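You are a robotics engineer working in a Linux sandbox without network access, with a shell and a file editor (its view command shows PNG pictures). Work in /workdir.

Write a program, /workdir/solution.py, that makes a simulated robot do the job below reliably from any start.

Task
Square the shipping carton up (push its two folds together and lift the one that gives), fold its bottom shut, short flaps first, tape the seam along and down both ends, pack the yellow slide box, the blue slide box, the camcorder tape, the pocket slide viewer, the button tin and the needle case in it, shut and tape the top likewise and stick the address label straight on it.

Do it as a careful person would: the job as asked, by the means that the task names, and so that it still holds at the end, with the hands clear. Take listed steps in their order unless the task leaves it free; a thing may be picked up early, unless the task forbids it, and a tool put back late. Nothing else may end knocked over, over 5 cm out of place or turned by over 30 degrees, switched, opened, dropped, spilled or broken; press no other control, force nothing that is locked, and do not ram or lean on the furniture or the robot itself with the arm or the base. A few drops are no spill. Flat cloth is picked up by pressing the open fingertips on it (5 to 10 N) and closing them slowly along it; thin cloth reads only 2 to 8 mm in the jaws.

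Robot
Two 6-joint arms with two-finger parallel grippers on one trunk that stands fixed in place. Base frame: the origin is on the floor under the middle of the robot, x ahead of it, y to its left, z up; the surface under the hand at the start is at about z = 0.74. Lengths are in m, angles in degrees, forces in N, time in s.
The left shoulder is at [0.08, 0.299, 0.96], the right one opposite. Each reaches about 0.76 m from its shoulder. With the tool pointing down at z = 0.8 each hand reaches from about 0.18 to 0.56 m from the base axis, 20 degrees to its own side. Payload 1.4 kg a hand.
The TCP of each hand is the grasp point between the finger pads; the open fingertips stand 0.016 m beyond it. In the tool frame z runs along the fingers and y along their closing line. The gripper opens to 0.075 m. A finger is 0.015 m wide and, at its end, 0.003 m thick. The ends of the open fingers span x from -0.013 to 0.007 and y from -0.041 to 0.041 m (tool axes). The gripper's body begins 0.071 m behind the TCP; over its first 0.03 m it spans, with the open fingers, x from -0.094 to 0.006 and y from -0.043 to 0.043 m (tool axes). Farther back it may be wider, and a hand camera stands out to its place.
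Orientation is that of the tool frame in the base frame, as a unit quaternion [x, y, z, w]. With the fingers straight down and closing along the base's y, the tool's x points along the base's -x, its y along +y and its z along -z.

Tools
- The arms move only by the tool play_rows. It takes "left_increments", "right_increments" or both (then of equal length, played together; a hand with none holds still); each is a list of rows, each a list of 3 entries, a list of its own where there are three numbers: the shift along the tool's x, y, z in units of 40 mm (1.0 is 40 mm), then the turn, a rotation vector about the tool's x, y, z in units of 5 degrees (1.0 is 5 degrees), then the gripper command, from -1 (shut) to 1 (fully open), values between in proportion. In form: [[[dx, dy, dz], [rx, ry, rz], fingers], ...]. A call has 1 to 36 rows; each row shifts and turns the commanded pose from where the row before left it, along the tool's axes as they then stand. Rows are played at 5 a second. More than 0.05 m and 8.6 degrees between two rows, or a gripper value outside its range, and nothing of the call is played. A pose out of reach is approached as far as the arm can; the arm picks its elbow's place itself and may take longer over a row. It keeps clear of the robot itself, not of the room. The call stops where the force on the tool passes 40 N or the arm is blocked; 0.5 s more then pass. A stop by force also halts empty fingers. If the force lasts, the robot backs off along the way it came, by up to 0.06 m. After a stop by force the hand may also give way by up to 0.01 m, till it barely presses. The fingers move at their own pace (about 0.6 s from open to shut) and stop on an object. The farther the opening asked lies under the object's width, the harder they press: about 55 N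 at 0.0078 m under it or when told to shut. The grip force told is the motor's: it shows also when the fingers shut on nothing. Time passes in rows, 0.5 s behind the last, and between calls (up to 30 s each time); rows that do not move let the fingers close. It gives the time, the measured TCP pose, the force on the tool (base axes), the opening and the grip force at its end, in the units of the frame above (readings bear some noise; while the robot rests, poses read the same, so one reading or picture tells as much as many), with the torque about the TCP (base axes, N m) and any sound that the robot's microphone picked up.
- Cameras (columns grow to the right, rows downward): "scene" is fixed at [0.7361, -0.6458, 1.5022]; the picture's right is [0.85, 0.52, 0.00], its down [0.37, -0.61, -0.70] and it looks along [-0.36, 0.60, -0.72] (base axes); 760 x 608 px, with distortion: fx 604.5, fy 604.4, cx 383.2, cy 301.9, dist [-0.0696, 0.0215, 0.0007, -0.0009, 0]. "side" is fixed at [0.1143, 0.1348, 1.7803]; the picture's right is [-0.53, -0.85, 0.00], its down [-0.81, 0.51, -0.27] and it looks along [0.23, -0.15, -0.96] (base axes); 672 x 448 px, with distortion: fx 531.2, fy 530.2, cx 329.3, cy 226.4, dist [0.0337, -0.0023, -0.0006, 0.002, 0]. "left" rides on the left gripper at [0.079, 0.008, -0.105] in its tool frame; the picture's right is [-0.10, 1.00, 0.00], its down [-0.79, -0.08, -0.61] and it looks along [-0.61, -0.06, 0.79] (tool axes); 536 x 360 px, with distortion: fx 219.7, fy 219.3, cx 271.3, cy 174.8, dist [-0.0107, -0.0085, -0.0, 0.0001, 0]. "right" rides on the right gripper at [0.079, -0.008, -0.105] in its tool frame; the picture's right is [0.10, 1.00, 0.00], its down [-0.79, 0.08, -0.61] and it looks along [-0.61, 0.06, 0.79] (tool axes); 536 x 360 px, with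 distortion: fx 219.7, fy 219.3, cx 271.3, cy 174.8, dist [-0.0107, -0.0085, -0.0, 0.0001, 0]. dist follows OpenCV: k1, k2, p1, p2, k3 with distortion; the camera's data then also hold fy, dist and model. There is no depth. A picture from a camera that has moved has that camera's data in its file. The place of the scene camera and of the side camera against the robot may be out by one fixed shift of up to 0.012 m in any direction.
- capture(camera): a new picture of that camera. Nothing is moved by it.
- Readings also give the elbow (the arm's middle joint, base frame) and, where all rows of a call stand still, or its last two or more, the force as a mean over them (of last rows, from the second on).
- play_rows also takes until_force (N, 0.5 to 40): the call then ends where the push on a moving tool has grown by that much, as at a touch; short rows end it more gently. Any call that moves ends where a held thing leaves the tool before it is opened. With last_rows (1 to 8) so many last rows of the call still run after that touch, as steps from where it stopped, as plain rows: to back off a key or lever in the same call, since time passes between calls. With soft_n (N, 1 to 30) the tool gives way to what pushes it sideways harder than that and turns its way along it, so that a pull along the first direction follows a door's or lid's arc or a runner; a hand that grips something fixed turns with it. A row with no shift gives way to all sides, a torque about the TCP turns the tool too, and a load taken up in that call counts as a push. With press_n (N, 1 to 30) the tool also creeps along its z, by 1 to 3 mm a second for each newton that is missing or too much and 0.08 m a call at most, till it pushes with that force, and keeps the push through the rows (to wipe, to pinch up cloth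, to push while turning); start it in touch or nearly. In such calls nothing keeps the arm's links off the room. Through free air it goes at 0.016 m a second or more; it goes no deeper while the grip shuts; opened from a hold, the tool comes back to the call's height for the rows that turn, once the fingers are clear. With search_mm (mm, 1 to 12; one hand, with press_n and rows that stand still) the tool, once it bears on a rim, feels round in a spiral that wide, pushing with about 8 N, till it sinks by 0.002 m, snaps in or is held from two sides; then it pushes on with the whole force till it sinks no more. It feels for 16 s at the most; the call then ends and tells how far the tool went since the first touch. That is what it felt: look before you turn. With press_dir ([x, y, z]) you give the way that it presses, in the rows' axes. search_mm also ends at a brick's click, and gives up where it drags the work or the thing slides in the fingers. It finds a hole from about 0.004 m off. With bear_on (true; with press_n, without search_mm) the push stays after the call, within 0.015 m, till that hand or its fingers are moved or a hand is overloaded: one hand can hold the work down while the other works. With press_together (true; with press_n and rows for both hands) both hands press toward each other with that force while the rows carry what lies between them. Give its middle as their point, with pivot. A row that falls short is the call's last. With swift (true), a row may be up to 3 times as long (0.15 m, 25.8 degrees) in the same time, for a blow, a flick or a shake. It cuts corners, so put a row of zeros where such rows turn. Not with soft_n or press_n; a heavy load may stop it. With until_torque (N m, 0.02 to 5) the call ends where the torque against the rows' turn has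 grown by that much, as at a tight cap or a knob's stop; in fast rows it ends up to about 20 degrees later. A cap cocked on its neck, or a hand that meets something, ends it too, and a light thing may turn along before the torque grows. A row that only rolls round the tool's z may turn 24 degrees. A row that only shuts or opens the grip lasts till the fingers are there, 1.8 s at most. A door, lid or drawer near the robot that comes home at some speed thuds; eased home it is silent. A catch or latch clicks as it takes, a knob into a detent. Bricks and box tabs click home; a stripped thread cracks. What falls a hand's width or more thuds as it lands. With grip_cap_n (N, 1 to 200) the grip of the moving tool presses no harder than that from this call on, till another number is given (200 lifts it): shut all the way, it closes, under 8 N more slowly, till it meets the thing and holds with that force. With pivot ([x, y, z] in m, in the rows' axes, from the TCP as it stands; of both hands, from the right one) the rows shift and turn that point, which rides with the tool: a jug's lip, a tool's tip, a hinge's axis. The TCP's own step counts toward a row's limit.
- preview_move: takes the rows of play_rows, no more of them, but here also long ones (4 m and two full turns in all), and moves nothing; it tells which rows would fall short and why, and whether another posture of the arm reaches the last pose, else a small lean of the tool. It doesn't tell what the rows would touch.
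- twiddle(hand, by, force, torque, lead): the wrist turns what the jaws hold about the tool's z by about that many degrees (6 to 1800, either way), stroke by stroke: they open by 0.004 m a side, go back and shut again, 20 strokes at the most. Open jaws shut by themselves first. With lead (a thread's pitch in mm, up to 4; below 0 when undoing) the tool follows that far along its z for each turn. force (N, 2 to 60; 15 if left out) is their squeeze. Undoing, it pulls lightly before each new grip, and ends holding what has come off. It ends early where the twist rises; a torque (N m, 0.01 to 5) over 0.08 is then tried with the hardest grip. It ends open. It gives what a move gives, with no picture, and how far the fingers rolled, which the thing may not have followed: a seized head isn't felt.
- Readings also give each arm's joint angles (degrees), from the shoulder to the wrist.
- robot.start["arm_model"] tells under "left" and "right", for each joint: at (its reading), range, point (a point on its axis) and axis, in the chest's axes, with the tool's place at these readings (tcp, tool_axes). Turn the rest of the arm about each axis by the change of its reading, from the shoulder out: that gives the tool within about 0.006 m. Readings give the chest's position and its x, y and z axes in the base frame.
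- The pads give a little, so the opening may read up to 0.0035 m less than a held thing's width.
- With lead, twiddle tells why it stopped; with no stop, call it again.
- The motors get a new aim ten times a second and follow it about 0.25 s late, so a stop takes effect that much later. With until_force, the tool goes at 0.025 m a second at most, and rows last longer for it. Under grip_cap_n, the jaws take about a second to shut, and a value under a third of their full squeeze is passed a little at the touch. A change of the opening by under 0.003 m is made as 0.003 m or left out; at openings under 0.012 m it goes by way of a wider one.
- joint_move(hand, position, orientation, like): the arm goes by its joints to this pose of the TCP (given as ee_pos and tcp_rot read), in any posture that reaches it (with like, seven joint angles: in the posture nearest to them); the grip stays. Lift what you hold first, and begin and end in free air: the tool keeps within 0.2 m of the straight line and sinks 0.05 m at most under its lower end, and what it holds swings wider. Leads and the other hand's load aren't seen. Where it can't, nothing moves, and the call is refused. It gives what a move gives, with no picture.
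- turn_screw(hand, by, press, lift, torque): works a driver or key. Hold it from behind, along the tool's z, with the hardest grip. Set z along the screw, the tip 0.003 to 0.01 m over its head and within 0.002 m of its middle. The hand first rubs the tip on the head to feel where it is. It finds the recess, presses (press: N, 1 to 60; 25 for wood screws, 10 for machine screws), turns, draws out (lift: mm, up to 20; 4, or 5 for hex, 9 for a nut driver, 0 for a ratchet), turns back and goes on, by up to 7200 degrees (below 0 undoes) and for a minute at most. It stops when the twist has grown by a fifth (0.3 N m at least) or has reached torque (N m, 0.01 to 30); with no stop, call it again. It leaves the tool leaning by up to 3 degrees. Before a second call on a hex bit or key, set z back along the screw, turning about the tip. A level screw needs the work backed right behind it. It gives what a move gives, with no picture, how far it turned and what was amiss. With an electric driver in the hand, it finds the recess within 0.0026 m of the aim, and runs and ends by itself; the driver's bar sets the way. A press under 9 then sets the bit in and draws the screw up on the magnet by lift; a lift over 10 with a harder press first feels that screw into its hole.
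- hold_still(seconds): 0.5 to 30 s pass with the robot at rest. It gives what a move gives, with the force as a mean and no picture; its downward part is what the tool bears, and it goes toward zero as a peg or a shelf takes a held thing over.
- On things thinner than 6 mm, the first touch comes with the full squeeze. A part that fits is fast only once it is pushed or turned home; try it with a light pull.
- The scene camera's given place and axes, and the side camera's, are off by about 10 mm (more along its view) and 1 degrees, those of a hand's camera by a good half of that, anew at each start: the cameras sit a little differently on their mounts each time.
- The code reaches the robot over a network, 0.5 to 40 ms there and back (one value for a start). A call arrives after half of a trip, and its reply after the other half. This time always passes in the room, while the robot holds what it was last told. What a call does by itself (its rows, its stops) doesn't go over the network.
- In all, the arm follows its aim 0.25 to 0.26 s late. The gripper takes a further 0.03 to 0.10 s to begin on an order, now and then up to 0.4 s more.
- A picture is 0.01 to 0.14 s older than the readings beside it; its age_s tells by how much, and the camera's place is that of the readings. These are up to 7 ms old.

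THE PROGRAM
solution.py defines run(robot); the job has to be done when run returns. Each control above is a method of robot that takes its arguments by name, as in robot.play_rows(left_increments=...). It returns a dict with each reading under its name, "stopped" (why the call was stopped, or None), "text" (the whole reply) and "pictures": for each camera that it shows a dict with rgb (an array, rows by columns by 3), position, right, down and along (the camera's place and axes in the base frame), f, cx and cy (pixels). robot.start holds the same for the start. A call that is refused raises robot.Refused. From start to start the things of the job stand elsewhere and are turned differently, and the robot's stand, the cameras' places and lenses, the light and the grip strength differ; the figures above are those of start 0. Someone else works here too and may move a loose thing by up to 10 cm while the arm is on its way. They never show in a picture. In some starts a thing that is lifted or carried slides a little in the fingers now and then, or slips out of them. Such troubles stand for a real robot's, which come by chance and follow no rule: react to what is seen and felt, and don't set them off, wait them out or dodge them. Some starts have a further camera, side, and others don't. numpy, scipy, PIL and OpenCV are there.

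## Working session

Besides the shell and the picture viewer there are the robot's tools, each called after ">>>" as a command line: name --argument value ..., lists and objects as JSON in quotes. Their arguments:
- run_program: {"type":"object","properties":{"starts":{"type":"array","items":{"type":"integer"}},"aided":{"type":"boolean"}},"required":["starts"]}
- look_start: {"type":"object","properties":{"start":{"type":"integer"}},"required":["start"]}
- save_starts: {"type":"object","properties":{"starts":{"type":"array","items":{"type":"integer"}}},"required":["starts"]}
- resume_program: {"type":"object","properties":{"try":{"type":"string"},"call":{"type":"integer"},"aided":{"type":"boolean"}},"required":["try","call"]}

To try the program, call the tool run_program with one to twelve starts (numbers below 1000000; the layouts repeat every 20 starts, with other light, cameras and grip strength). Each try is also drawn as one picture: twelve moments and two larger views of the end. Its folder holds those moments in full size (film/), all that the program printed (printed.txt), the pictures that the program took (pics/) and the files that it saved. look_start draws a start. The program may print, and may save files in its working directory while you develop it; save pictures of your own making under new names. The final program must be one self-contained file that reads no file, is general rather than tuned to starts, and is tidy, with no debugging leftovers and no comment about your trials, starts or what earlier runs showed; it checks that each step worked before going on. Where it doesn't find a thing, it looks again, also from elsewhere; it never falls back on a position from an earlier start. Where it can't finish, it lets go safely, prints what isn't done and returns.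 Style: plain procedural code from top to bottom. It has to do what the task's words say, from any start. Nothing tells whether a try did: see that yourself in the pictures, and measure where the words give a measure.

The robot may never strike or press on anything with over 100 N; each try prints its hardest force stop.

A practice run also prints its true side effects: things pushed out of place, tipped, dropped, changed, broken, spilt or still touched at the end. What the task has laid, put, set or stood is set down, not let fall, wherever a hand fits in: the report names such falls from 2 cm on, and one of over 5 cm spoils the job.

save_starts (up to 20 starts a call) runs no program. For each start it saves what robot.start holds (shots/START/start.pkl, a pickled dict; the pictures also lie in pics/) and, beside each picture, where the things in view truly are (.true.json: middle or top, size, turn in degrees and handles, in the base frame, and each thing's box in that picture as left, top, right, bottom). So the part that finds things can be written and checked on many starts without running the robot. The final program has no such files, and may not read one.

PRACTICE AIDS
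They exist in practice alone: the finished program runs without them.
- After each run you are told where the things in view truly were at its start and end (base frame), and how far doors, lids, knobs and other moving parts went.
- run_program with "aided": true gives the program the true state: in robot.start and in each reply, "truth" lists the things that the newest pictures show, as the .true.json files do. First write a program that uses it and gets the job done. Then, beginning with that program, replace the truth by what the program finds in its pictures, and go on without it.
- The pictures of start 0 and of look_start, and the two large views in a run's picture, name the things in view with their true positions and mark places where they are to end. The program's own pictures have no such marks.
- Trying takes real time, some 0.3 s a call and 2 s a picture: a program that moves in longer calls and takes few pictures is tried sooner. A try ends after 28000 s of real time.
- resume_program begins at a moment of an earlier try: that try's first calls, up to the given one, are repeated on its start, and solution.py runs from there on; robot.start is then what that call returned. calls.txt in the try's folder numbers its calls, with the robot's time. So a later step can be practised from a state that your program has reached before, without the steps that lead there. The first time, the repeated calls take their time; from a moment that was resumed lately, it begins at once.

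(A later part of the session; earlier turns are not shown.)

```bash
cd /workdir && ls && ls exp src tools && wc -l src/*.py
```

```text
exp
pics
runs
shots
solution.py
src
start0
tools
v
exp:
e10.py
e11.py
e12.py
e13.py
e14.py
e15.py
e16.py
e17.py
e18.py
e19.py
e2.py
e20.py
e21.py
e22.py
e23.py
e24.py
e3.py
e4.py
e5.py
e6.py
e7.py
e8.py
e9.py

src:
arm.py
dbg.py
kin.py
see.py

tools:
body.py
fit1.py
fit2.py
fit3.py
fit4.py
fit5.py
guard.py
guard2.py
lay.py
lib.py
mk.py
mont.py
sfm.py
sv.py
trk.py
  294 src/arm.py
   77 src/dbg.py
  102 src/kin.py
  189 src/see.py
  662 total
```

```bash
cd /workdir && cat src/kin.py src/arm.py
```

```text
import numpy as np
import cv2
from scipy.spatial.transform import Rotation as Rot
from scipy.optimize import least_squares

HANDS = ('left', 'right')
SIDE = {'left': 1.0, 'right': -1.0}
X, Y, Z = np.eye(3)
DOWN = np.diag([-1.0, 1.0, -1.0])
LIMITS = np.array([[-148, 148], [-88, 118], [-70, 85], [-88, 88], [-88, 88], [-118, 118]], float)
LINKS = np.array([[0.02, 0, 0], [0, 0, 0.264], [0.245, 0, 0.06], [0.074, 0, 0], [0.1663, 0, 0], [0, 0, -0.044]])
AXES = (Z, Y, Y, Y, Z, X)
TOOL_AT_ZERO = np.array([[0, 0, 1.0], [0, 1, 0], [-1, 0, 0]])


def vec(*a):
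    return np.array(a, float)


def unit(v):
    return np.asarray(v, float) / np.linalg.norm(v)


def turn(axis, degrees):
    """Rotation by the axis' length times the degrees, of which there may be many."""
    if np.ndim(degrees) == 0:
        return cv2.Rodrigues(np.asarray(axis, float) * np.radians(degrees))[0]
    return Rot.from_rotvec(np.outer(degrees, axis), degrees=True).as_matrix().reshape(*np.shape(degrees), 3, 3)


def rotvec(R):
    return np.degrees(Rot.from_matrix(R).as_rotvec())


def frame(p, R=np.eye(3)):
    T = np.zeros(np.broadcast_shapes(np.shape(p)[:-1], R.shape[:-2]) + (4, 4))
    T[..., :3, :3], T[..., :3, 3], T[..., 3, 3] = R, p, 1
    return T


def inverse(T):
    return frame(-T[:3, :3].T @ T[:3, 3], T[:3, :3].T)


def apply(T, points):
    return np.asarray(points, float) @ T[:3, :3].T + T[:3, 3]


def joints_of(reply, hand):
    q, s = reply[hand + '_joint angles'], -SIDE[hand]
    return vec(s * q[0], q[1], q[3] - 90, q[4], -s * (q[5] - 90), s * q[6])


def chain(hand, q):
    """Tool frame, joint points and joint axes for the joint angles q."""
    R = turn(Z, 0 * q[..., 0])
    p = R @ vec(0.06, 0.3 * SIDE[hand], 0.96)
    points, axes = [], []
    for k, (axis, link) in enumerate(zip(AXES, LINKS)):
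        points.append(p)
        axes.append(R @ axis)
        R = R @ turn(axis, q[..., k])
        p = p + R @ link
    return frame(p, R @ TOOL_AT_ZERO), np.stack(points, -2), np.stack(axes, -2)


def forward(hand, q):
    return chain(hand, q)[0]


def angle_of(y, x):
    return np.degrees(np.arctan2(y, x))


def joints_for(hand, T):
    """Joint angles, elbow up, that put the tool at T."""
    T = np.asarray(T)
    w = T[..., :3, :] @ vec(-0.044, 0, -0.1663, 1) - vec(0.06, 0.3 * SIDE[hand], 0.96)
    a1 = angle_of(w[..., 1], w[..., 0])
    z = (turn(Z, -a1) @ T[..., :3, :3])[..., 2]
    pitch = (angle_of(-z[..., 2], z[..., 0]) + 90) % 360 - 90
    a5 = np.degrees(np.arcsin(np.clip(z[..., 1], -1, 1)))
    r = np.hypot(w[..., 0], w[..., 1]) - 0.02 - 0.074 * np.cos(np.radians(pitch))
    h = w[..., 2] + 0.074 * np.sin(np.radians(pitch))
    upper, fore = 0.264, np.hypot(0.245, 0.06)
    fold = (r * r + h * h - upper ** 2 - fore ** 2) / (2 * upper * fore)
    bend = np.arccos(np.clip(fold, -1, 1))
    a2 = angle_of(r, h) - angle_of(fore * np.sin(bend), upper + fore * np.cos(bend))
    a3 = np.degrees(bend) - angle_of(0.245, 0.06)
    rest = np.swapaxes(turn(Z, a1) @ turn(Y, pitch) @ turn(Z, a5), -1, -2) @ T[..., :3, :3]
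    return np.stack([a1, a2, a3, pitch - a2 - a3, a5, angle_of(rest[..., 2, 1], rest[..., 1, 1])], -1)


def margin(hand, T):
    """Degrees that the nearest joint has left at the pose T."""
    q = joints_for(hand, T)
    return np.minimum(q - LIMITS[:, 0], LIMITS[:, 1] - q).min(-1)


def aim(yaw=0.0, lean=0.0, roll=0.0):
    """Tool axes: fingers leant from straight down toward the heading yaw, then rolled."""
    return turn(Z, yaw) @ turn(Y, -lean) @ DOWN @ turn(Z, roll)


# ---------------------------------------------------------------- moving the arms

MASSES = (0.12, 1.3, 0.85, 0.46, 0.37, 0.7)
FLEX = vec(0.05, 0.068, 0.02, 0.21, 0.18, 0.2)
PLAY = vec(0, 0.2, 0.17, 0.13, 0.12, 0)
DRAG = vec(0.57, 0.065, 0.04, 0.03, 0.14, 0.11)
FRICTION = vec(0.25, 0.6, 0.7, 0.55, 0.4, 0.4)
STIFFNESS = vec(80, 80, 80, 10, 10, 10)
OPEN, SHUT = 1.0, -1.0
S = {}


class Failed(Exception):
    pass


def reading(reply, hand):
    return frame(reply[hand + '_ee_pos'], Rot.from_quat(reply[hand + '_tcp_rot']).as_matrix())


def begin(robot):
    S.update(robot=robot, reply=robot.start, fixed={}, mount={}, solids={}, carried={})
    S['command'] = {h: reading(robot.start, h) for h in HANDS}
    S['goal'] = {h: reading(robot.start, h) for h in HANDS}
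    S['grip'] = {h: OPEN for h in HANDS}
    S['push'] = {h: np.zeros(3) for h in HANDS}
    S['contact'] = {h: vec(0, 0, 0.016) for h in HANDS}
    S['load'] = {h: (np.zeros(3), np.zeros(3)) for h in HANDS}
    for key in ('offset', 'lead', 'way'):
        S[key] = {h: np.zeros(6) for h in HANDS}


def droop(hand, q):
    """How far the links give under their own weight, unseen by the motors."""
    T, P, A = chain(hand, q)
    middles = np.array([P[1], (P[1] + P[2]) / 2, (P[2] + P[3]) / 2, P[3] * 0.25 + P[4] * 0.75,
                        P[4] + 0.035 * T[:3, 2], P[4] + 0.08 * T[:3, 2]])
    arms = np.array([np.array(MASSES[j:]) @ (middles[j:] - P[j]) for j in range(6)])
    torque = (np.cross(arms, -9.81 * Z) * A).sum(1)
    return FLEX * torque + PLAY * np.tanh(torque / 0.1)


def link_angles(hand):
    """The joint angles behind the gears, but for the encoders' offsets."""
    q = (joints_of(S['reply'], hand) + joints_for(hand, reading(S['reply'], hand))) / 2
    if abs(q - joints_of(S['reply'], hand)).max() > 0.3:
        q = joints_of(S['reply'], hand)
    behind = q - joints_for(hand, S['command'][hand])
    trail = np.clip(behind, -1.5 * FRICTION, 1.5 * FRICTION)
    return q + droop(hand, q) + DRAG * trail + FLEX * STIFFNESS * np.radians(behind - trail)


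def pose(hand):
    return forward(hand, link_angles(hand) + S['offset'][hand])


def width(hand):
    return S['reply'][hand + '_width']


def opening(metres):
    return float(np.clip(metres / 0.0375 - 1, -1, 1))


def between(A, B, share):
    return frame(A[:3, 3] + share * (B[:3, 3] - A[:3, 3]), A[:3, :3] @ turn(rotvec(A[:3, :3].T @ B[:3, :3]), share))


def distance(A, B):
    return np.linalg.norm(A[:3, 3] - B[:3, 3]), np.linalg.norm(rotvec(A[:3, :3].T @ B[:3, :3]))


def play(commands, **options):
    """Send the commanded poses of one or both hands as rows."""
    count = len(next(iter(commands.values())))
    for first in range(0, count, 36):
        rows = {}
        for hand, poses in commands.items():
            rows[hand + '_increments'] = []
            for T, grip in poses[first:first + 36]:
                step = inverse(S['command'][hand]) @ T
                rows[hand + '_increments'].append(
                    [(step[:3, 3] / 0.04).tolist(), (rotvec(step[:3, :3]) / 5).tolist(), float(grip)])
                S['command'][hand], S['grip'][hand] = T, grip
        S['reply'] = S['robot'].play_rows(**rows, **options)
        short = [hand for hand in commands if f'{hand} hand out of reach' in S['reply']['text']]
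        stopped = S['reply']['stopped']
        for hand in commands if stopped else short:
            S['command'][hand] = reading(S['reply'], hand)
            if not stopped:
                anchor(hand)
            S['lead'][hand], S['way'][hand] = np.zeros(6), np.zeros(6)
            S['goal'][hand], S['push'][hand] = pose(hand), np.zeros(3)
        if stopped or short:
            return stopped or 'out of reach'
    return None


def anchor(hand):
    """Make the robot's commanded pose the one kept here."""
    T = S['command'][hand]
    S['reply'] = S['robot'].joint_move(hand=hand, position=T[:3, 3].tolist(), like=S['reply'][hand + '_joint angles'],
                                       orientation=Rot.from_matrix(T[:3, :3]).as_quat().tolist())


def give(hand, q, force, at):
    """The degrees by which the joints' aims must lead for the hand to push with the force at a point of the tool."""
    T, P, A = chain(hand, q)
    return (np.cross(apply(T, at) - P, force) * A).sum(1) * (np.degrees(1 / STIFFNESS) + FLEX)


def move(paths, speed=0.2, spin=36.0, grip=None, push=None, wait=0, least=1, **options):
    """Take the hands together through their lists of true poses."""
    paths = {h: [p] if isinstance(p, np.ndarray) and p.ndim == 2 else list(p) for h, p in paths.items()}
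    legs = max(len(p) for p in paths.values())
    paths = {h: [S['goal'][h]] + p + p[-1:] * (legs - len(p)) for h, p in paths.items()}
    commands = {h: [] for h in paths}
    last = {h: (joints_for(h, S['goal'][h]), S['command'][h]) for h in paths}
    push = {h: np.asarray((push or {}).get(h, np.zeros(3)), float) for h in paths}
    for leg in range(legs):
        far, angle = np.max([distance(p[leg], p[leg + 1]) for p in paths.values()], 0)
        count = int(max(least, np.ceil(5 * far / speed - 0.05), np.ceil(5 * angle / spin - 0.05)))
        for i in range(count):
            aims = {}
            for h, p in paths.items():
                q = joints_for(h, between(p[leg], p[leg + 1], (i + 1) / count))
                if np.any(q < LIMITS[:, 0] - 8) or np.any(q > LIMITS[:, 1] + 8) or q[2] < -76:
                    raise Failed(f'the {h} arm cannot reach a pose on its way (joints {q.round()})')
                S['way'][h] = np.clip(S['way'][h] + (q - last[h][0]) / 0.4, -1, 1)
                force = S['push'][h] + (push[h] - S['push'][h]) * (leg + (i + 1) / count) / legs
                motor = (q - S['offset'][h] - droop(h, q) + S['lead'][h] + FRICTION * S['way'][h]
                         + give(h, q, force, S['contact'][h]) + give(h, q, *S['load'][h]))
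                aims[h] = q, forward(h, np.clip(motor, LIMITS[:, 0] + 0.5, LIMITS[:, 1] - 0.5))
            far, angle = np.max([distance(last[h][1], aims[h][1]) for h in paths], 0)
            parts = int(max(1, np.ceil(far / 0.049), np.ceil(angle / 8.5)))
            for h in paths:
                fingers = S['grip'][h] if grip is None else grip.get(h, S['grip'][h])
                commands[h] += [(between(last[h][1], aims[h][1], (k + 1) / parts), fingers) for k in range(parts)]
            last = aims
    for h, p in paths.items():
        S['goal'][h], S['push'][h] = p[-1], push[h]
        commands[h] += commands[h][-1:] * wait
    stopped = play(commands, **options)
    if stopped and 'left the tool' in stopped and not S['carried']:
        return move({h: p[-1] for h, p in paths.items()}, speed, spin, grip, push, wait, least, **options)
    return stopped


def settle(hands, within=0.0015, tries=5):
    """Take out what the soft joints fall short of the goal."""
    for _ in range(tries):
        short = {h: S['goal'][h][:3, 3] - pose(h)[:3, 3] for h in hands}
        off = [h for h in hands if np.any(abs(short[h]) > within)]
        if not off:
            return
        for h in off:
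            beyond = shifted(S['goal'][h], np.clip(short[h], -0.008, 0.008))
            S['lead'][h] = S['lead'][h] + joints_for(h, beyond) - joints_for(h, S['goal'][h])
        move({h: S['goal'][h] for h in off})


def go(hand, path, grip=None, exact=False, **options):
    stopped = move({hand: path}, grip=None if grip is None else {hand: grip}, **options)
    if exact and not stopped:
        settle([hand])
    return stopped


def fingers(hand, grip, **options):
    return play({hand: [(S['command'][hand], grip)] * 2}, **options)


def relax(hand):
    S['lead'][hand] = np.zeros(6)


def shifted(T, *by):
    return frame(T[:3, 3] + np.ravel(by), T[:3, :3])


def tip(point, R, at=(0, 0, 0.016)):
    """The pose that has the fingertips, or another spot of the tool, at the point."""
    return frame(np.asarray(point) - R @ at, R)


def swing(goals, grip=None, **options):
    """Go through free air by the joints' shortest way."""
    paths = {}
    for h, T in goals.items():
        a, b = joints_for(h, S['goal'][h]), joints_for(h, T)
        paths[h] = a, b
    count = int(max(abs(b - a).max() for a, b in paths.values()) / 14) + 1
    return move({h: [forward(h, q) for q in np.linspace(a, b, count + 1)[1:]] for h, (a, b) in paths.items()},
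                grip=grip, **options)


# ---------------------------------------------------------------- keeping clear

PARK = {h: frame([0.27, 0.30 * SIDE[h], 1.07], aim(0, 25)) for h in HANDS}
STAND = [(frame([0, 0, 0.77]), (0.165, 0.42, 0.075)), (frame([0, 0, 1.1]), (0.035, 0.035, 0.4)),
         (frame([0.5, 0, 0.649]), (0.5, 1, 0.1))]


def balls(hand, q, gap):
    """Middles and radii of balls that stand for the arm, its hand with the jaws so far apart, and its load."""
    T, P, A = chain(hand, q)
    tool = [(x, s * (gap / 2 + y), z, r) for x, y, z, r in (
        (0, 0, 0.011, 0.005), (-0.004, 0.002, -0.004, 0.008), (-0.008, 0.004, -0.022, 0.012),
        (-0.006, 0.012, -0.052, 0.015), (-0.03, 0.008, -0.045, 0.014), (-0.056, 0.012, -0.06, 0.015)) for s in (-1, 1)]
    tool += [(x, y, -0.086, 0.019) for x in (-0.01, -0.044, -0.078) for y in (-0.03, 0, 0.03)]
    tool += [(0.079, 0.008 * SIDE[hand], -0.11, 0.021), (0.045, 0, -0.12, 0.01), (0.015, 0, -0.13, 0.01),
             (-0.044, 0, -0.125, 0.033), *S['carried'].get(hand, ())]
    tool = np.array(tool)
    elbow, wrist, middle, up = P[..., 2, :], P[..., 3, :], P[..., 4, :], A[..., 4, :]
    arm = np.stack([*np.linspace(elbow, wrist, 7), (P[..., 1, :] + elbow) / 2, middle, middle + 0.06 * up,
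                    (wrist + middle) / 2 + 0.035 * up], -2)
    tips = tool[:, :3] @ np.swapaxes(T[..., :3, :3], -1, -2) + T[..., None, :3, 3]
    return np.concatenate([tips, arm], -2), np.r_[tool[:, 3], np.full(11, 0.038)]


def apart(first, second):
    (a, ra), (b, rb) = first, second
    squares = (a * a).sum(-1)[..., None] + (b * b).sum(-1)[..., None, :] - 2 * a @ np.swapaxes(b, -1, -2)
    return (np.sqrt(abs(squares)) - ra[:, None] - rb).min((-1, -2))


def room(spheres, solids, skip=0):
    """How far the balls, but for the first few, are from the boxes (frame, half sizes)."""
    least = np.ones(spheres[0].shape[:-2])
    for T, half in solids:
        out = abs((spheres[0] - T[:3, 3]) @ T[:3, :3]) - half
        gaps = np.linalg.norm(np.maximum(out, 0), axis=-1) + np.minimum(out.max(-1), 0) - spheres[1]
        least = np.minimum(least, gaps[..., skip:].min(-1))
    return least


def travel(hand, goal, grip=None, speed=0.22, spin=40.0):
    """Go to the goal by the joints, as high and far round as it takes to keep clear."""
    mate = HANDS[hand == 'left']
    other = balls(mate, joints_for(mate, S['goal'][mate]), width(mate))
    gap = max(width(hand), 0 if grip is None else (grip + 1) * 0.0375)
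    a, b = joints_for(hand, S['goal'][hand]), joints_for(hand, goal)

    def raised(q, by):
        return np.clip(q + by * vec(0, -0.7, -0.3, 0.6, 0, 0), LIMITS[:, 0] + 4, LIMITS[:, 1] - 4) if by else q

    def cost(p, q):
        far = abs((q - p) * vec(1, 1, 1, 0.6, 0.5, 0.3)).max()
        swept = balls(hand, np.linspace(p, q, int(far / 2) + 2), gap)
        free = np.minimum(apart(swept, other), room(swept, STAND + list(S['solids'].values())))
        return far * (1 + np.mean((np.maximum(0.03 - free, 0) / 0.01) ** 3)) + 2

    nodes = [a, b] + [raised(q, by) for q in (a, b, (a + b) / 2) for by in (8, 20, 36)] + [joints_for(hand, PARK[hand])]
    routes, done = {0: (0.0, [0])}, set()
    while 1 not in done:
        i = min(routes.keys() - done, key=routes.get)
        done.add(i)
        for j in set(range(len(nodes))) - done if i != 1 else ():
            routes[j] = min(routes.get(j, (np.inf, [])), (routes[i][0] + cost(nodes[i], nodes[j]), routes[i][1] + [j]))
    route = [nodes[i] for i in routes[1][1]]
    relax(hand)
    return go(hand, [forward(hand, k) for p, q in zip(route, route[1:])
                     for k in np.linspace(p, q, int(abs(q - p).max() / 14) + 2)[1:]], grip, speed=speed, spin=spin)


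def aims(yaws, leans, rolls):
    return aim(*(g.ravel() for g in np.meshgrid(yaws, leans, rolls)))


def ranked(hand, paths, solids, liking=0.0, gap=0.0, skip=6, keep=60):
    """The best of many paths (path, step, 4, 4) by reach and room: their numbers, scores and joint angles."""
    reach = margin(hand, paths).min(1)
    likely = np.argsort(-np.minimum(reach, 12) / 4 - liking)[:1500]
    q = joints_for(hand, paths[likely])
    free = np.minimum(room(balls(hand, q, gap), solids, skip), room(balls(hand, q, gap), STAND, 6)).min(1)
    score = (liking + np.zeros(len(paths)))[likely] - shortage(reach[likely] / 14) - shortage(free / 0.014)
    best = np.argsort(-score)[:keep]
    return likely[best], score[best], q[best]


def shortage(share):
    return 3 * np.maximum(1 - share, 0) ** 2


def paired(paths, solids, liking, gap, skip=6):
    """For each hand the number of the path that goes best with the other's."""
    (i, first, a), (j, second, b) = (ranked(h, paths[h], solids, liking[h], gap[h], skip) for h in HANDS)
    others = balls('right', b, gap['right'])
    free = np.array([apart(balls('left', q, gap['left']), others).min(1) for q in a])
    score = first[:, None] + second - shortage(free / 0.02)
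    m, n = np.unravel_index(score.argmax(), score.shape)
    return {'left': i[m], 'right': j[n]}, score[m, n]
```

```bash
cd /workdir && cat src/dbg.py exp/e24.py exp/e20.py exp/e21.py tools/mk.py tools/sv.py
```

```text
import pickle,base64,zlib,time
np.set_printoptions(precision=3,suppress=True,linewidth=200)
class Counter:
    def __init__(s,robot,n): s.r=robot; s.n=n; s.start=robot.start; s.Refused=robot.Refused; s.truth={}
    def __getattr__(s,k):
        def f(**a):
            out=getattr(s.r,k)(**a); s.n+=1
            if out.get('stopped'): print('  STOP',s.n,out['stopped'][:200])
            for line in out['text'].split('\n'):
                if any(w in line for w in ('sound','short','heard','note')): print('  TXT',s.n,line[:200])
            if k=='capture':
                for t in out.get('truth',[]): s.truth[t['name']]=t
            return out
        return f
def check(name):
    pickle.dump(({k:v for k,v in S.items() if k!='robot'},S['robot'].n),open(f'ck_{name}.pkl','wb'))
    print('CHECK',name,S['robot'].n,'t',S['reply']['t'])
NSNAP=[0]
def snap(name,cams=('scene','side'),say=True):
    S['robot'].truth={}; out=[]
    for c in cams:
        p=look(c); cv2.imwrite(f'snap_{NSNAP[0]:02d}_{name}_{c}.png',p['rgb'][...,::-1]); out.append(p)
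    T=S['robot'].truth
    pickle.dump((out,T,{h:pose(h) for h in HANDS},{k:v for k,v in S['reply'].items() if k not in('pictures','truth')}),open(f'snap_{NSNAP[0]:02d}_{name}.pkl','wb'))
    if say:
        c=T.get('shipping carton',{})
        print(NSNAP[0],name,c.get('centre'),c.get('yaw'),c.get('tilt'),' '.join(''.join(w[0] for w in n.split()[2:])+'=%d'%t['now'] for n,t in T.items() if 'now' in t))
    NSNAP[0]+=1
    return T
def tell(*hands):
    for h in hands:
        P=pose(h); G=S['goal'][h]
        print('   ',h,P[:3,3],'err',((P[:3,3]-G[:3,3])*1000).round(1),rotvec(P[:3,:3]@G[:3,:3].T).round(1),'F',S['reply'][h+'_ft_force'],'w',width(h))
def start(robot):
    if STATE is None:
        begin(Counter(robot,0)); S['truth0']={t['name']:t for t in robot.start.get('truth',[])}
        return None
    st,n=pickle.loads(zlib.decompress(base64.b64decode(STATE)))
    begin(robot); S.update(st); S['robot']=Counter(robot,n)
    S.setdefault('push',{h:np.zeros(3) for h in HANDS})
    S.setdefault('load',{h:(np.zeros(3),np.zeros(3)) for h in HANDS})
    return STAGE
def force(h,at=None):
    at=S['contact'][h] if at is None else at
    q=joints_for(h,reading(S['reply'],h)); T,P,A=chain(h,q+S['offset'][h])
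    tau=np.radians(joints_for(h,S['command'][h])-q-give(h,q,*S['load'][h]))*STIFFNESS
    J=np.cross(A,apply(T,at)-P); w=1/(np.radians(FRICTION)*STIFFNESS)
    return np.linalg.lstsq(J*w[:,None],tau*w,rcond=None)[0].round(1)
def tf(*hands):
    print('     ',*[f"{h[0]} {apply(pose(h),S['contact'][h])} e{((apply(pose(h),S['contact'][h])-apply(S['goal'][h],S['contact'][h]))*1000).round().astype(int)} f{force(h)}" for h in hands])
def part(T,n):
    t=T.get('shipping carton '+n); return None if t is None else np.array(t['centre'])
def parts(T):
    print('     ',' '.join(''.join(w[0] for w in n.split()[2:])+str(t['centre']) for n,t in T.items() if 'now' in t))
def model_parts(th,flap):
    c,s=np.cos(np.radians(th)),np.sin(np.radians(th)); out={}
    walls={'front':(vec(-.075*c,-.075*s,0),Y,.048),'back':(vec(.075*c,.075*s,0),-Y,.048),'right':(vec(.11,0,0),vec(-s,c,0),.044),'left':(vec(-.11,0,0),vec(s,-c,0),.044)}
    for n,(p,inw,h) in walls.items():
        out[n+' wall']=p
        for e,sg in(('bottom',1),('top',-1)):
            a=np.radians(flap.get(f'{n} {e} flap',0)); out[f'{n} {e} flap']=p+sg*Z*(h+.0375*np.cos(a))+inw*.0375*np.sin(a)
    return out
def true_carton(T,guess,th=90):
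    obs={n[16:]:np.array(t['centre']) for n,t in T.items() if n.startswith('shipping carton ') and 'now' in t}
    if 'shipping carton' in T: obs['front wall']=np.array(T['shipping carton']['centre'])
    fl={n[16:]:t['now'] for n,t in T.items() if 'now' in t}
    th=fl.get('left wall',fl.get('right wall',180-fl.get('back wall',180-th))); M=model_parts(th,fl)
    def un(x): return frame(guess[:3,3]+x[:3],turn(x[3:],57.3)@guess[:3,:3])
    r=least_squares(lambda x:np.r_[np.ravel([apply(un(x),M[n])-p for n,p in obs.items()]),x*1e-3],np.zeros(6)); C=un(r.x)
    print('    carton',C[:3,3],'x',C[:3,0],'z',C[:3,2],'head %.1f th %.0f res %.4f'%(np.degrees(np.arctan2(C[1,0],C[0,0])),th,abs(r.fun).max()))
    return C,th
FL={'left':(vec(-.11,0,.044),X),'right':(vec(.11,0,.044),-X),'front':(vec(0,-.075,.048),Y),'back':(vec(0,.075,.048),-Y)}
def spot(C,f,a,out=0.004,r=0.06,side=0):
    p,n=FL[f]; c,s=np.cos(np.radians(a)),np.sin(np.radians(a))
    return apply(C,p+r*(n*s+Z*c)+out*(-n*c+Z*s)+side*np.cross(Z,n))
def normal(C,f,a): return C[:3,:3]@(FL[f][1]*np.cos(np.radians(a))-Z*np.sin(np.radians(a)))
def run(robot):
    st=start(robot); L='left'; R='right'
    C,th=S['C']; RC=C[:3,:3]
    def fl(T,n): return T.get(f'shipping carton {n} bottom flap',{}).get('now',90)
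    def inner(p,w=0.07,phi=0): return tip(p,RC@turn(X,-phi)@aim(0,43),[0.002,w/2+0.0015,0.016])
    if st=='sq':
        S['contact']={L:vec(0,0.035,0.016),R:vec(0,0,0)}; hold=S['goal'][R]
        travel(L,inner(spot(C,L,0,0.04,0.06,-0.018)),grip=opening(0.07)); settle([L])
        go(L,inner(spot(C,L,0,0.008,0.06,-0.014)),speed=0.05); snap('touch',['left','side'])
        for a,r,F in ((20,0.06,4),(45,0.055,5),(70,0.047,7),(92,0.04,9)):
            f=F*normal(C,L,a); move({L:inner(spot(C,L,a,0.005,r,-0.009)),R:hold},push={L:f,R:f*[-1,-1,0]},speed=0.07,least=2)
        T=snap('l',['side','left','scene']); tf(*HANDS); C,th=S['C']=true_carton(T,C); check('l'); st='l'
    if st=='l':
        S['contact'][R]=vec(0,-0.014,0.016)
        for a,r,F,ln in ((15,0.05,3,18),(45,0.055,5,14),(70,0.052,6,10),(93,0.048,7,8)):
            go(R,tip(spot(C,R,a,0.003,r,0.0),RC@aim(90,ln),S['contact'][R]),grip=opening(0.028),push={R:F*normal(C,R,a)},speed=0.07,least=2); snap('r%d'%a,['side']); tf(*HANDS)
        T=snap('both',['side','left','scene']); C,th=S['C']=true_carton(T,C); check('both')
        if fl(T,R)<80: return
    RC=C[:3,:3]; p=spot(C,L,92,0.005,0.04,-0.007)
    for w,phi in ((0.066,20),(0.058,34),(0.048,46)):
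        S['contact'][L]=vec(0,0,0.016)
        go(L,inner(p,w,phi),grip=opening(w),push={L:RC@vec(0,3,-9-phi/15)},spin=25); T=snap('s%d'%phi,['side','left','scene']); tf(*HANDS)
    C,th=S['C']=true_carton(T,C); check('s')
    if fl(T,'front')<30: return
    go(R,shifted(S['goal'][R],0,0,0.09)); RC=C[:3,:3]; S['contact'][L]=vec(0.002,-0.0265,0.016)
    for a,phi in ((60,25),(75,10),(90,0)):
        go(L,tip(spot(C,'front',a,0.005,0.052,0.06),RC@turn(X,-phi)@aim(0,43),S['contact'][L]),push={L:a/8*normal(C,'front',a)},speed=0.07); T=snap('t%d'%a,['side','scene']); tf(L)
    C,th=S['C']=true_carton(T,C); check('front')
def run(robot):
    st=start(robot); L='left'; R='right'
    C,th=S['C']
    def flap(t,a): return C@frame([0.11,0.075,0.044],turn(Z,t-90))@frame([0,-0.075,0],turn(Y,-a))
    G=frame([0,-0.015,0.058],aim(90,20))
    if st=='held':
        C=C@frame([0.075*np.cos(np.radians(th)),0.075*np.sin(np.radians(th))-0.075,0])
        S['solids']={'carton':(C,(0.11,0.075,0.125))}
        travel(R,shifted(flap(th,0)@G,0,0,0.05),grip=opening(0.06)); go(R,flap(th,0)@G,speed=0.06,exact=True); fingers(R,SHUT)
        go(R,[flap(91,0)@G],speed=0.05,spin=20)
        fingers(L,opening(0.03)); go(L,shifted(S['goal'][L]@frame([0,0,-0.05]),0,0,0.03)); C,th=S['C']=true_carton(snap('sq'),C); check('sq')
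    def spot(h,a,out=0.006,r=0.055,y=0):
        s=-SIDE[h]; n=vec(-s,0,0); c,sn=np.cos(np.radians(a)),np.sin(np.radians(a))
        return vec(0.11*s,y,0.044)+r*(n*sn+Z*c)+out*(-n*c+Z*sn)
    S['contact'][R]=vec(0,0,0); hold=S['goal'][R]
    def pushed(P,a,F=6.5):
        f=F*C[:3,:3]@vec(np.cos(np.radians(a)),0,-np.sin(np.radians(a)))
        move({L:P,R:hold},push={L:f,R:f*[-1,-1,0]},speed=0.06,least=3)
    def A(a,out=0.008,y=-0.015): return C@tip(spot(L,a,out,0.06,y),aim(15,20),[0,0.0325,0.016])
    S['contact'][L]=vec(-0.006,0.0325,0.016)
    travel(L,A(0,0.045,-0.025),grip=opening(0.065)); settle([L])
    go(L,A(0),speed=0.05); snap('touch',['left','side'])
    for a in (15,35,55,75):
        pushed(A(a),a); T=snap('f%d'%a,['side','left']); tf(*HANDS)
    if T['shipping carton left bottom flap']['now']<50: return
    pushed([A(45),A(20),shifted(A(20),0,0,0.04)],0,0); snap('r75',['side'])
    def B(a,out=0.003): return C@tip(spot(L,a,out,0.058),aim(0,25))
    S['contact'][L]=vec(0,0,0.016)
    go(L,B(20),grip=SHUT)
    for top in (90,115,140):
        pushed(B(50),50,3)
        for a in np.linspace(70,top,3): pushed(B(a),a)
        snap('p%d'%top,['side','left']); tf(*HANDS)
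        pushed([B(a) for a in np.linspace(top,25,5)],0,0); S['C']=true_carton(snap('r%d'%top,['side','left']),C)
    check('one')
def run(robot):
    st=start(robot); L='left'; R='right'
    C,th=S['C']; A=aims(range(0,360,15),(10,20,30,40,50),range(0,360,15))
    if st=='one':
        S['solids']={'carton':(C,(0.11,0.075,0.125))}
        H=C@frame([-0.07,0.075,0.105],aim(0,45,0))
        go(L,[shifted(S['goal'][L],0,0,0.06),shifted(H,0,0,0.05)],grip=opening(0.04)); go(L,H,exact=True,speed=0.08); fingers(L,SHUT)
        fingers(R,opening(0.03)); go(R,shifted(S['goal'][R],0,0,0.05))
        sol=[(C@frame([0,s*0.075,0]),(0.11,0.002,0.123)) for s in(1,-1)]+[(C@frame([s*0.11,0,0]),(0.002,0.075,0.046)) for s in(1,-1)]
        paths=tip(np.array([spot(C,R,a,o) for a,o in((0,0.025),(90,0),(125,0))]),A[:,None])
        k,sc,_=ranked(R,paths,sol,A[:,:,2]@normal(C,R,0)); Q=A[k[0]]; print(sc[0],(C[:3,:3].T@Q).T[[0,2]])
        S['contact']={L:vec(0,0,0),R:vec(0,0,0.016)}
        travel(R,tip(spot(C,R,0,0.025),Q),grip=SHUT); settle([R]); go(R,tip(spot(C,R,0,0.008),Q))
        for a in (15,35,60,90,125):
            f=6*normal(C,R,a); move({R:tip(spot(C,R,a,0.004,0.057),Q),L:H},push={R:f,L:f*[-1,-1,0]},speed=0.07,least=2); snap('f%d'%a,['side']); tf(*HANDS)
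        move({R:[tip(spot(C,R,a,0.006),Q) for a in(90,50,20)],L:H},speed=0.1)
        fingers(L,opening(0.03)); move({h:shifted(S['goal'][h],0,0,0.05) for h in HANDS})
        C,th=S['C']=true_carton(snap('two'),C); check('two')
    F={L:'back',R:'front'}; S['contact']={h:vec(0,0,0.016) for h in HANDS}; S['solids']={'carton':(C,(0.11,0.075,0.125))}
    paths={h:tip(np.array([spot(C,F[h],a,o) for a,o in((0,0.025),(90,0))]),A[:,None]) for h in HANDS}
    k,sc=paired(paths,[(C,(0.11,0.075,0.05))],{h:-abs(A[:,:,2]@normal(C,F[h],0)-0.5) for h in HANDS},{L:0,R:0})
    print(sc,[(C[:3,:3].T@A[k[h]]).T[[0,2]] for h in HANDS],[margin(h,paths[h][k[h]]) for h in HANDS])
    def at(*a): return {h:tip(spot(C,F[h],*a),A[k[h]]) for h in HANDS}
    for h in HANDS: travel(h,at(0,0.025)[h],grip=SHUT)
    settle(HANDS); move(at(0,0.008),speed=0.05); snap('pre')
    for a in (15,35,60,85):
        move(at(a),push={h:8*normal(C,F[h],a) for h in HANDS},speed=0.07,least=2); T=snap('f%d'%a,['side','scene']); tf(*HANDS)
    check('down')
    for f in (5,3,1):
        move(at(88),push={h:f*normal(C,F[h],88) for h in HANDS},least=2); snap('h%d'%f,['scene']); tf(*HANDS)
    move({h:[at(a,0.008)[h] for a in (70,50,30)] for h in HANDS},speed=0.08); S['C']=true_carton(snap('rest'),C); check('creased')
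import sys,pickle,base64,zlib,os,glob
parts=[p for p in ['kin','arm','see','find','job','dbg'] if os.path.exists(f'src/{p}.py')]
s=''.join(open(f'src/{p}.py').read() for p in parts)
if len(sys.argv)>2:
    d=glob.glob(f'runs/{sys.argv[2]}*')[0]
    raw=open(f'{d}/ck_{sys.argv[3]}.pkl','rb').read(); st,n=pickle.loads(raw)
    st['reply']={k:v for k,v in st['reply'].items() if k!='pictures'}
    s+=f"STATE={base64.b64encode(zlib.compress(pickle.dumps((st,n))))!r}\nSTAGE={sys.argv[3]!r}\n"; print('resume',d,n)
else: s+="STATE=None\n"
s+=open(sys.argv[1]).read()
open('solution.py','w').write(s); compile(s,'solution.py','exec')
# sv.py run pattern [cols width] [cx cy cz r]: montage of snaps, cropped about a point
exec(open('/workdir/tools/lib.py').read())
r,pat=sys.argv[1:3]; cols=int(sys.argv[3]); w=int(sys.argv[4]); ims=[];labs=[]
fs=sorted(sum([glob.glob(f'{rd(r)}/snap_{q}.png') for q in pat.split(',')],[]))
for f in fs:
    base,cam=f[:-4].rsplit('_',1); p=[q for q in pickle.load(open(base+'.pkl','rb'))[0] if q['name']==cam][0]
    im=p['rgb'][...,::-1].copy()
    if cam in HANDS: im=cv2.resize(cv2.rotate(im,cv2.ROTATE_180)[:,28:508],(w,w*3//4),interpolation=cv2.INTER_CUBIC)
    elif len(sys.argv)>5:
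        c=np.array(sys.argv[5:8],float); u=project(p,c); k=w/(2*float(sys.argv[8])*p['f']/np.linalg.norm(c-p['T'][:3,3]))
        im=cv2.warpAffine(im,np.array([[k,0,w/2-k*u[0]],[0,k,w*3/8-k*u[1]]]),(w,w*3//4),flags=cv2.INTER_CUBIC)
    ims.append((255*(im/255.)**0.8).astype(np.uint8)); labs.append(os.path.basename(base)[5:])
montage(ims,'/workdir/v/m.png',cols,w,labs)
```

```bash
cd /workdir && ls runs/042*/ && cat runs/042*/printed.txt && python3 tools/sv.py 042 '*' 3 480 0.384 -0.061 0.92 0.22
```

```text
calls.txt
ck_both.pkl
ck_l.pkl
film
film.png
pics
printed.txt
snap_00_touch.pkl
snap_00_touch_left.png
snap_00_touch_side.png
snap_01_l.pkl
snap_01_l_left.png
snap_01_l_scene.png
snap_01_l_side.png
snap_02_r15.pkl
snap_02_r15_side.png
snap_03_r45.pkl
snap_03_r45_side.png
snap_04_r70.pkl
snap_04_r70_side.png
snap_05_r93.pkl
snap_05_r93_side.png
snap_06_both.pkl
snap_06_both_left.png
snap_06_both_scene.png
snap_06_both_side.png
solution.py
0 touch [0.319, -0.093, 0.873] -54.0 90 rbf=0 lbf=2 rw=88 lw=88 fbf=0 bbf=0 bw=91 rtf=0
1 l [0.277, -0.149, 0.874] -18.0 91 rbf=-1 bbf=0 lw=52 rw=52 lbf=1 ltf=1 bw=127
      l [0.303 0.038 0.876] e[-34  31 -46] f[ 2.2 -0.7 -5.5] r [ 0.433 -0.144  0.975] e[-2 -2 -1] f[-0.9 -1.   5.4]
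    carton [ 0.34  -0.104  0.874] x [ 0.95  -0.311  0.008] z [-0.004  0.013  1.   ] head -18.1 th 52 res 0.0024
CHECK l 153 t 164.0
2 r15 [0.271, -0.141, 0.873] -18.0 90 rbf=3 bbf=0 lw=49 rw=49 lbf=4 ltf=1 bw=130
      l [0.3   0.039 0.873] e[-36  32 -49] f[ 2.1 -0.6 -4.8] r [ 0.426 -0.139  0.967] e[-9 -5 -1] f[-2.5  0.   3.3]
3 r45 [0.268, -0.131, 0.873] -13.0 90 rbf=5 bbf=-1 lw=44 rw=44 lbf=4 fbf=-1 bw=135
      l [0.298 0.04  0.872] e[-38  33 -50] f[ 2.4 -0.8 -4.8] r [ 0.403 -0.135  0.956] e[-6 -9 -4] f[-3.7  1.   1.8]
4 r70 [0.27, -0.126, 0.873] -9.0 90 rbf=2 bbf=-1 lw=40 rw=40 fbf=-1 bw=139 lbf=3
      l [0.298 0.041 0.872] e[-38  33 -50] f[ 2.4 -0.8 -4.8] r [ 0.39  -0.134  0.928] e[ -9 -11 -11] f[-2.1  1.   1.6]
5 r93 [0.28, -0.127, 0.873] -3.0 90 rbf=1 bbf=-1 rw=41 fbf=-1 lw=41 bw=138 lbf=2
      l [0.298 0.041 0.872] e[-38  34 -50] f[ 2.4 -0.9 -5. ] r [ 0.39  -0.129  0.916] e[-8 -6 -3] f[ 1.   0.1 -3.4]
6 both [0.28, -0.127, 0.873] -3.0 90 rbf=1 bbf=-1 rw=41 fbf=-1 lw=41 bw=138 lbf=2
    carton [ 0.339 -0.079  0.873] x [ 0.999 -0.05  -0.   ] z [ 0.    -0.001  1.   ] head -2.9 th 41 res 0.0023
CHECK both 164 t 168.2
```

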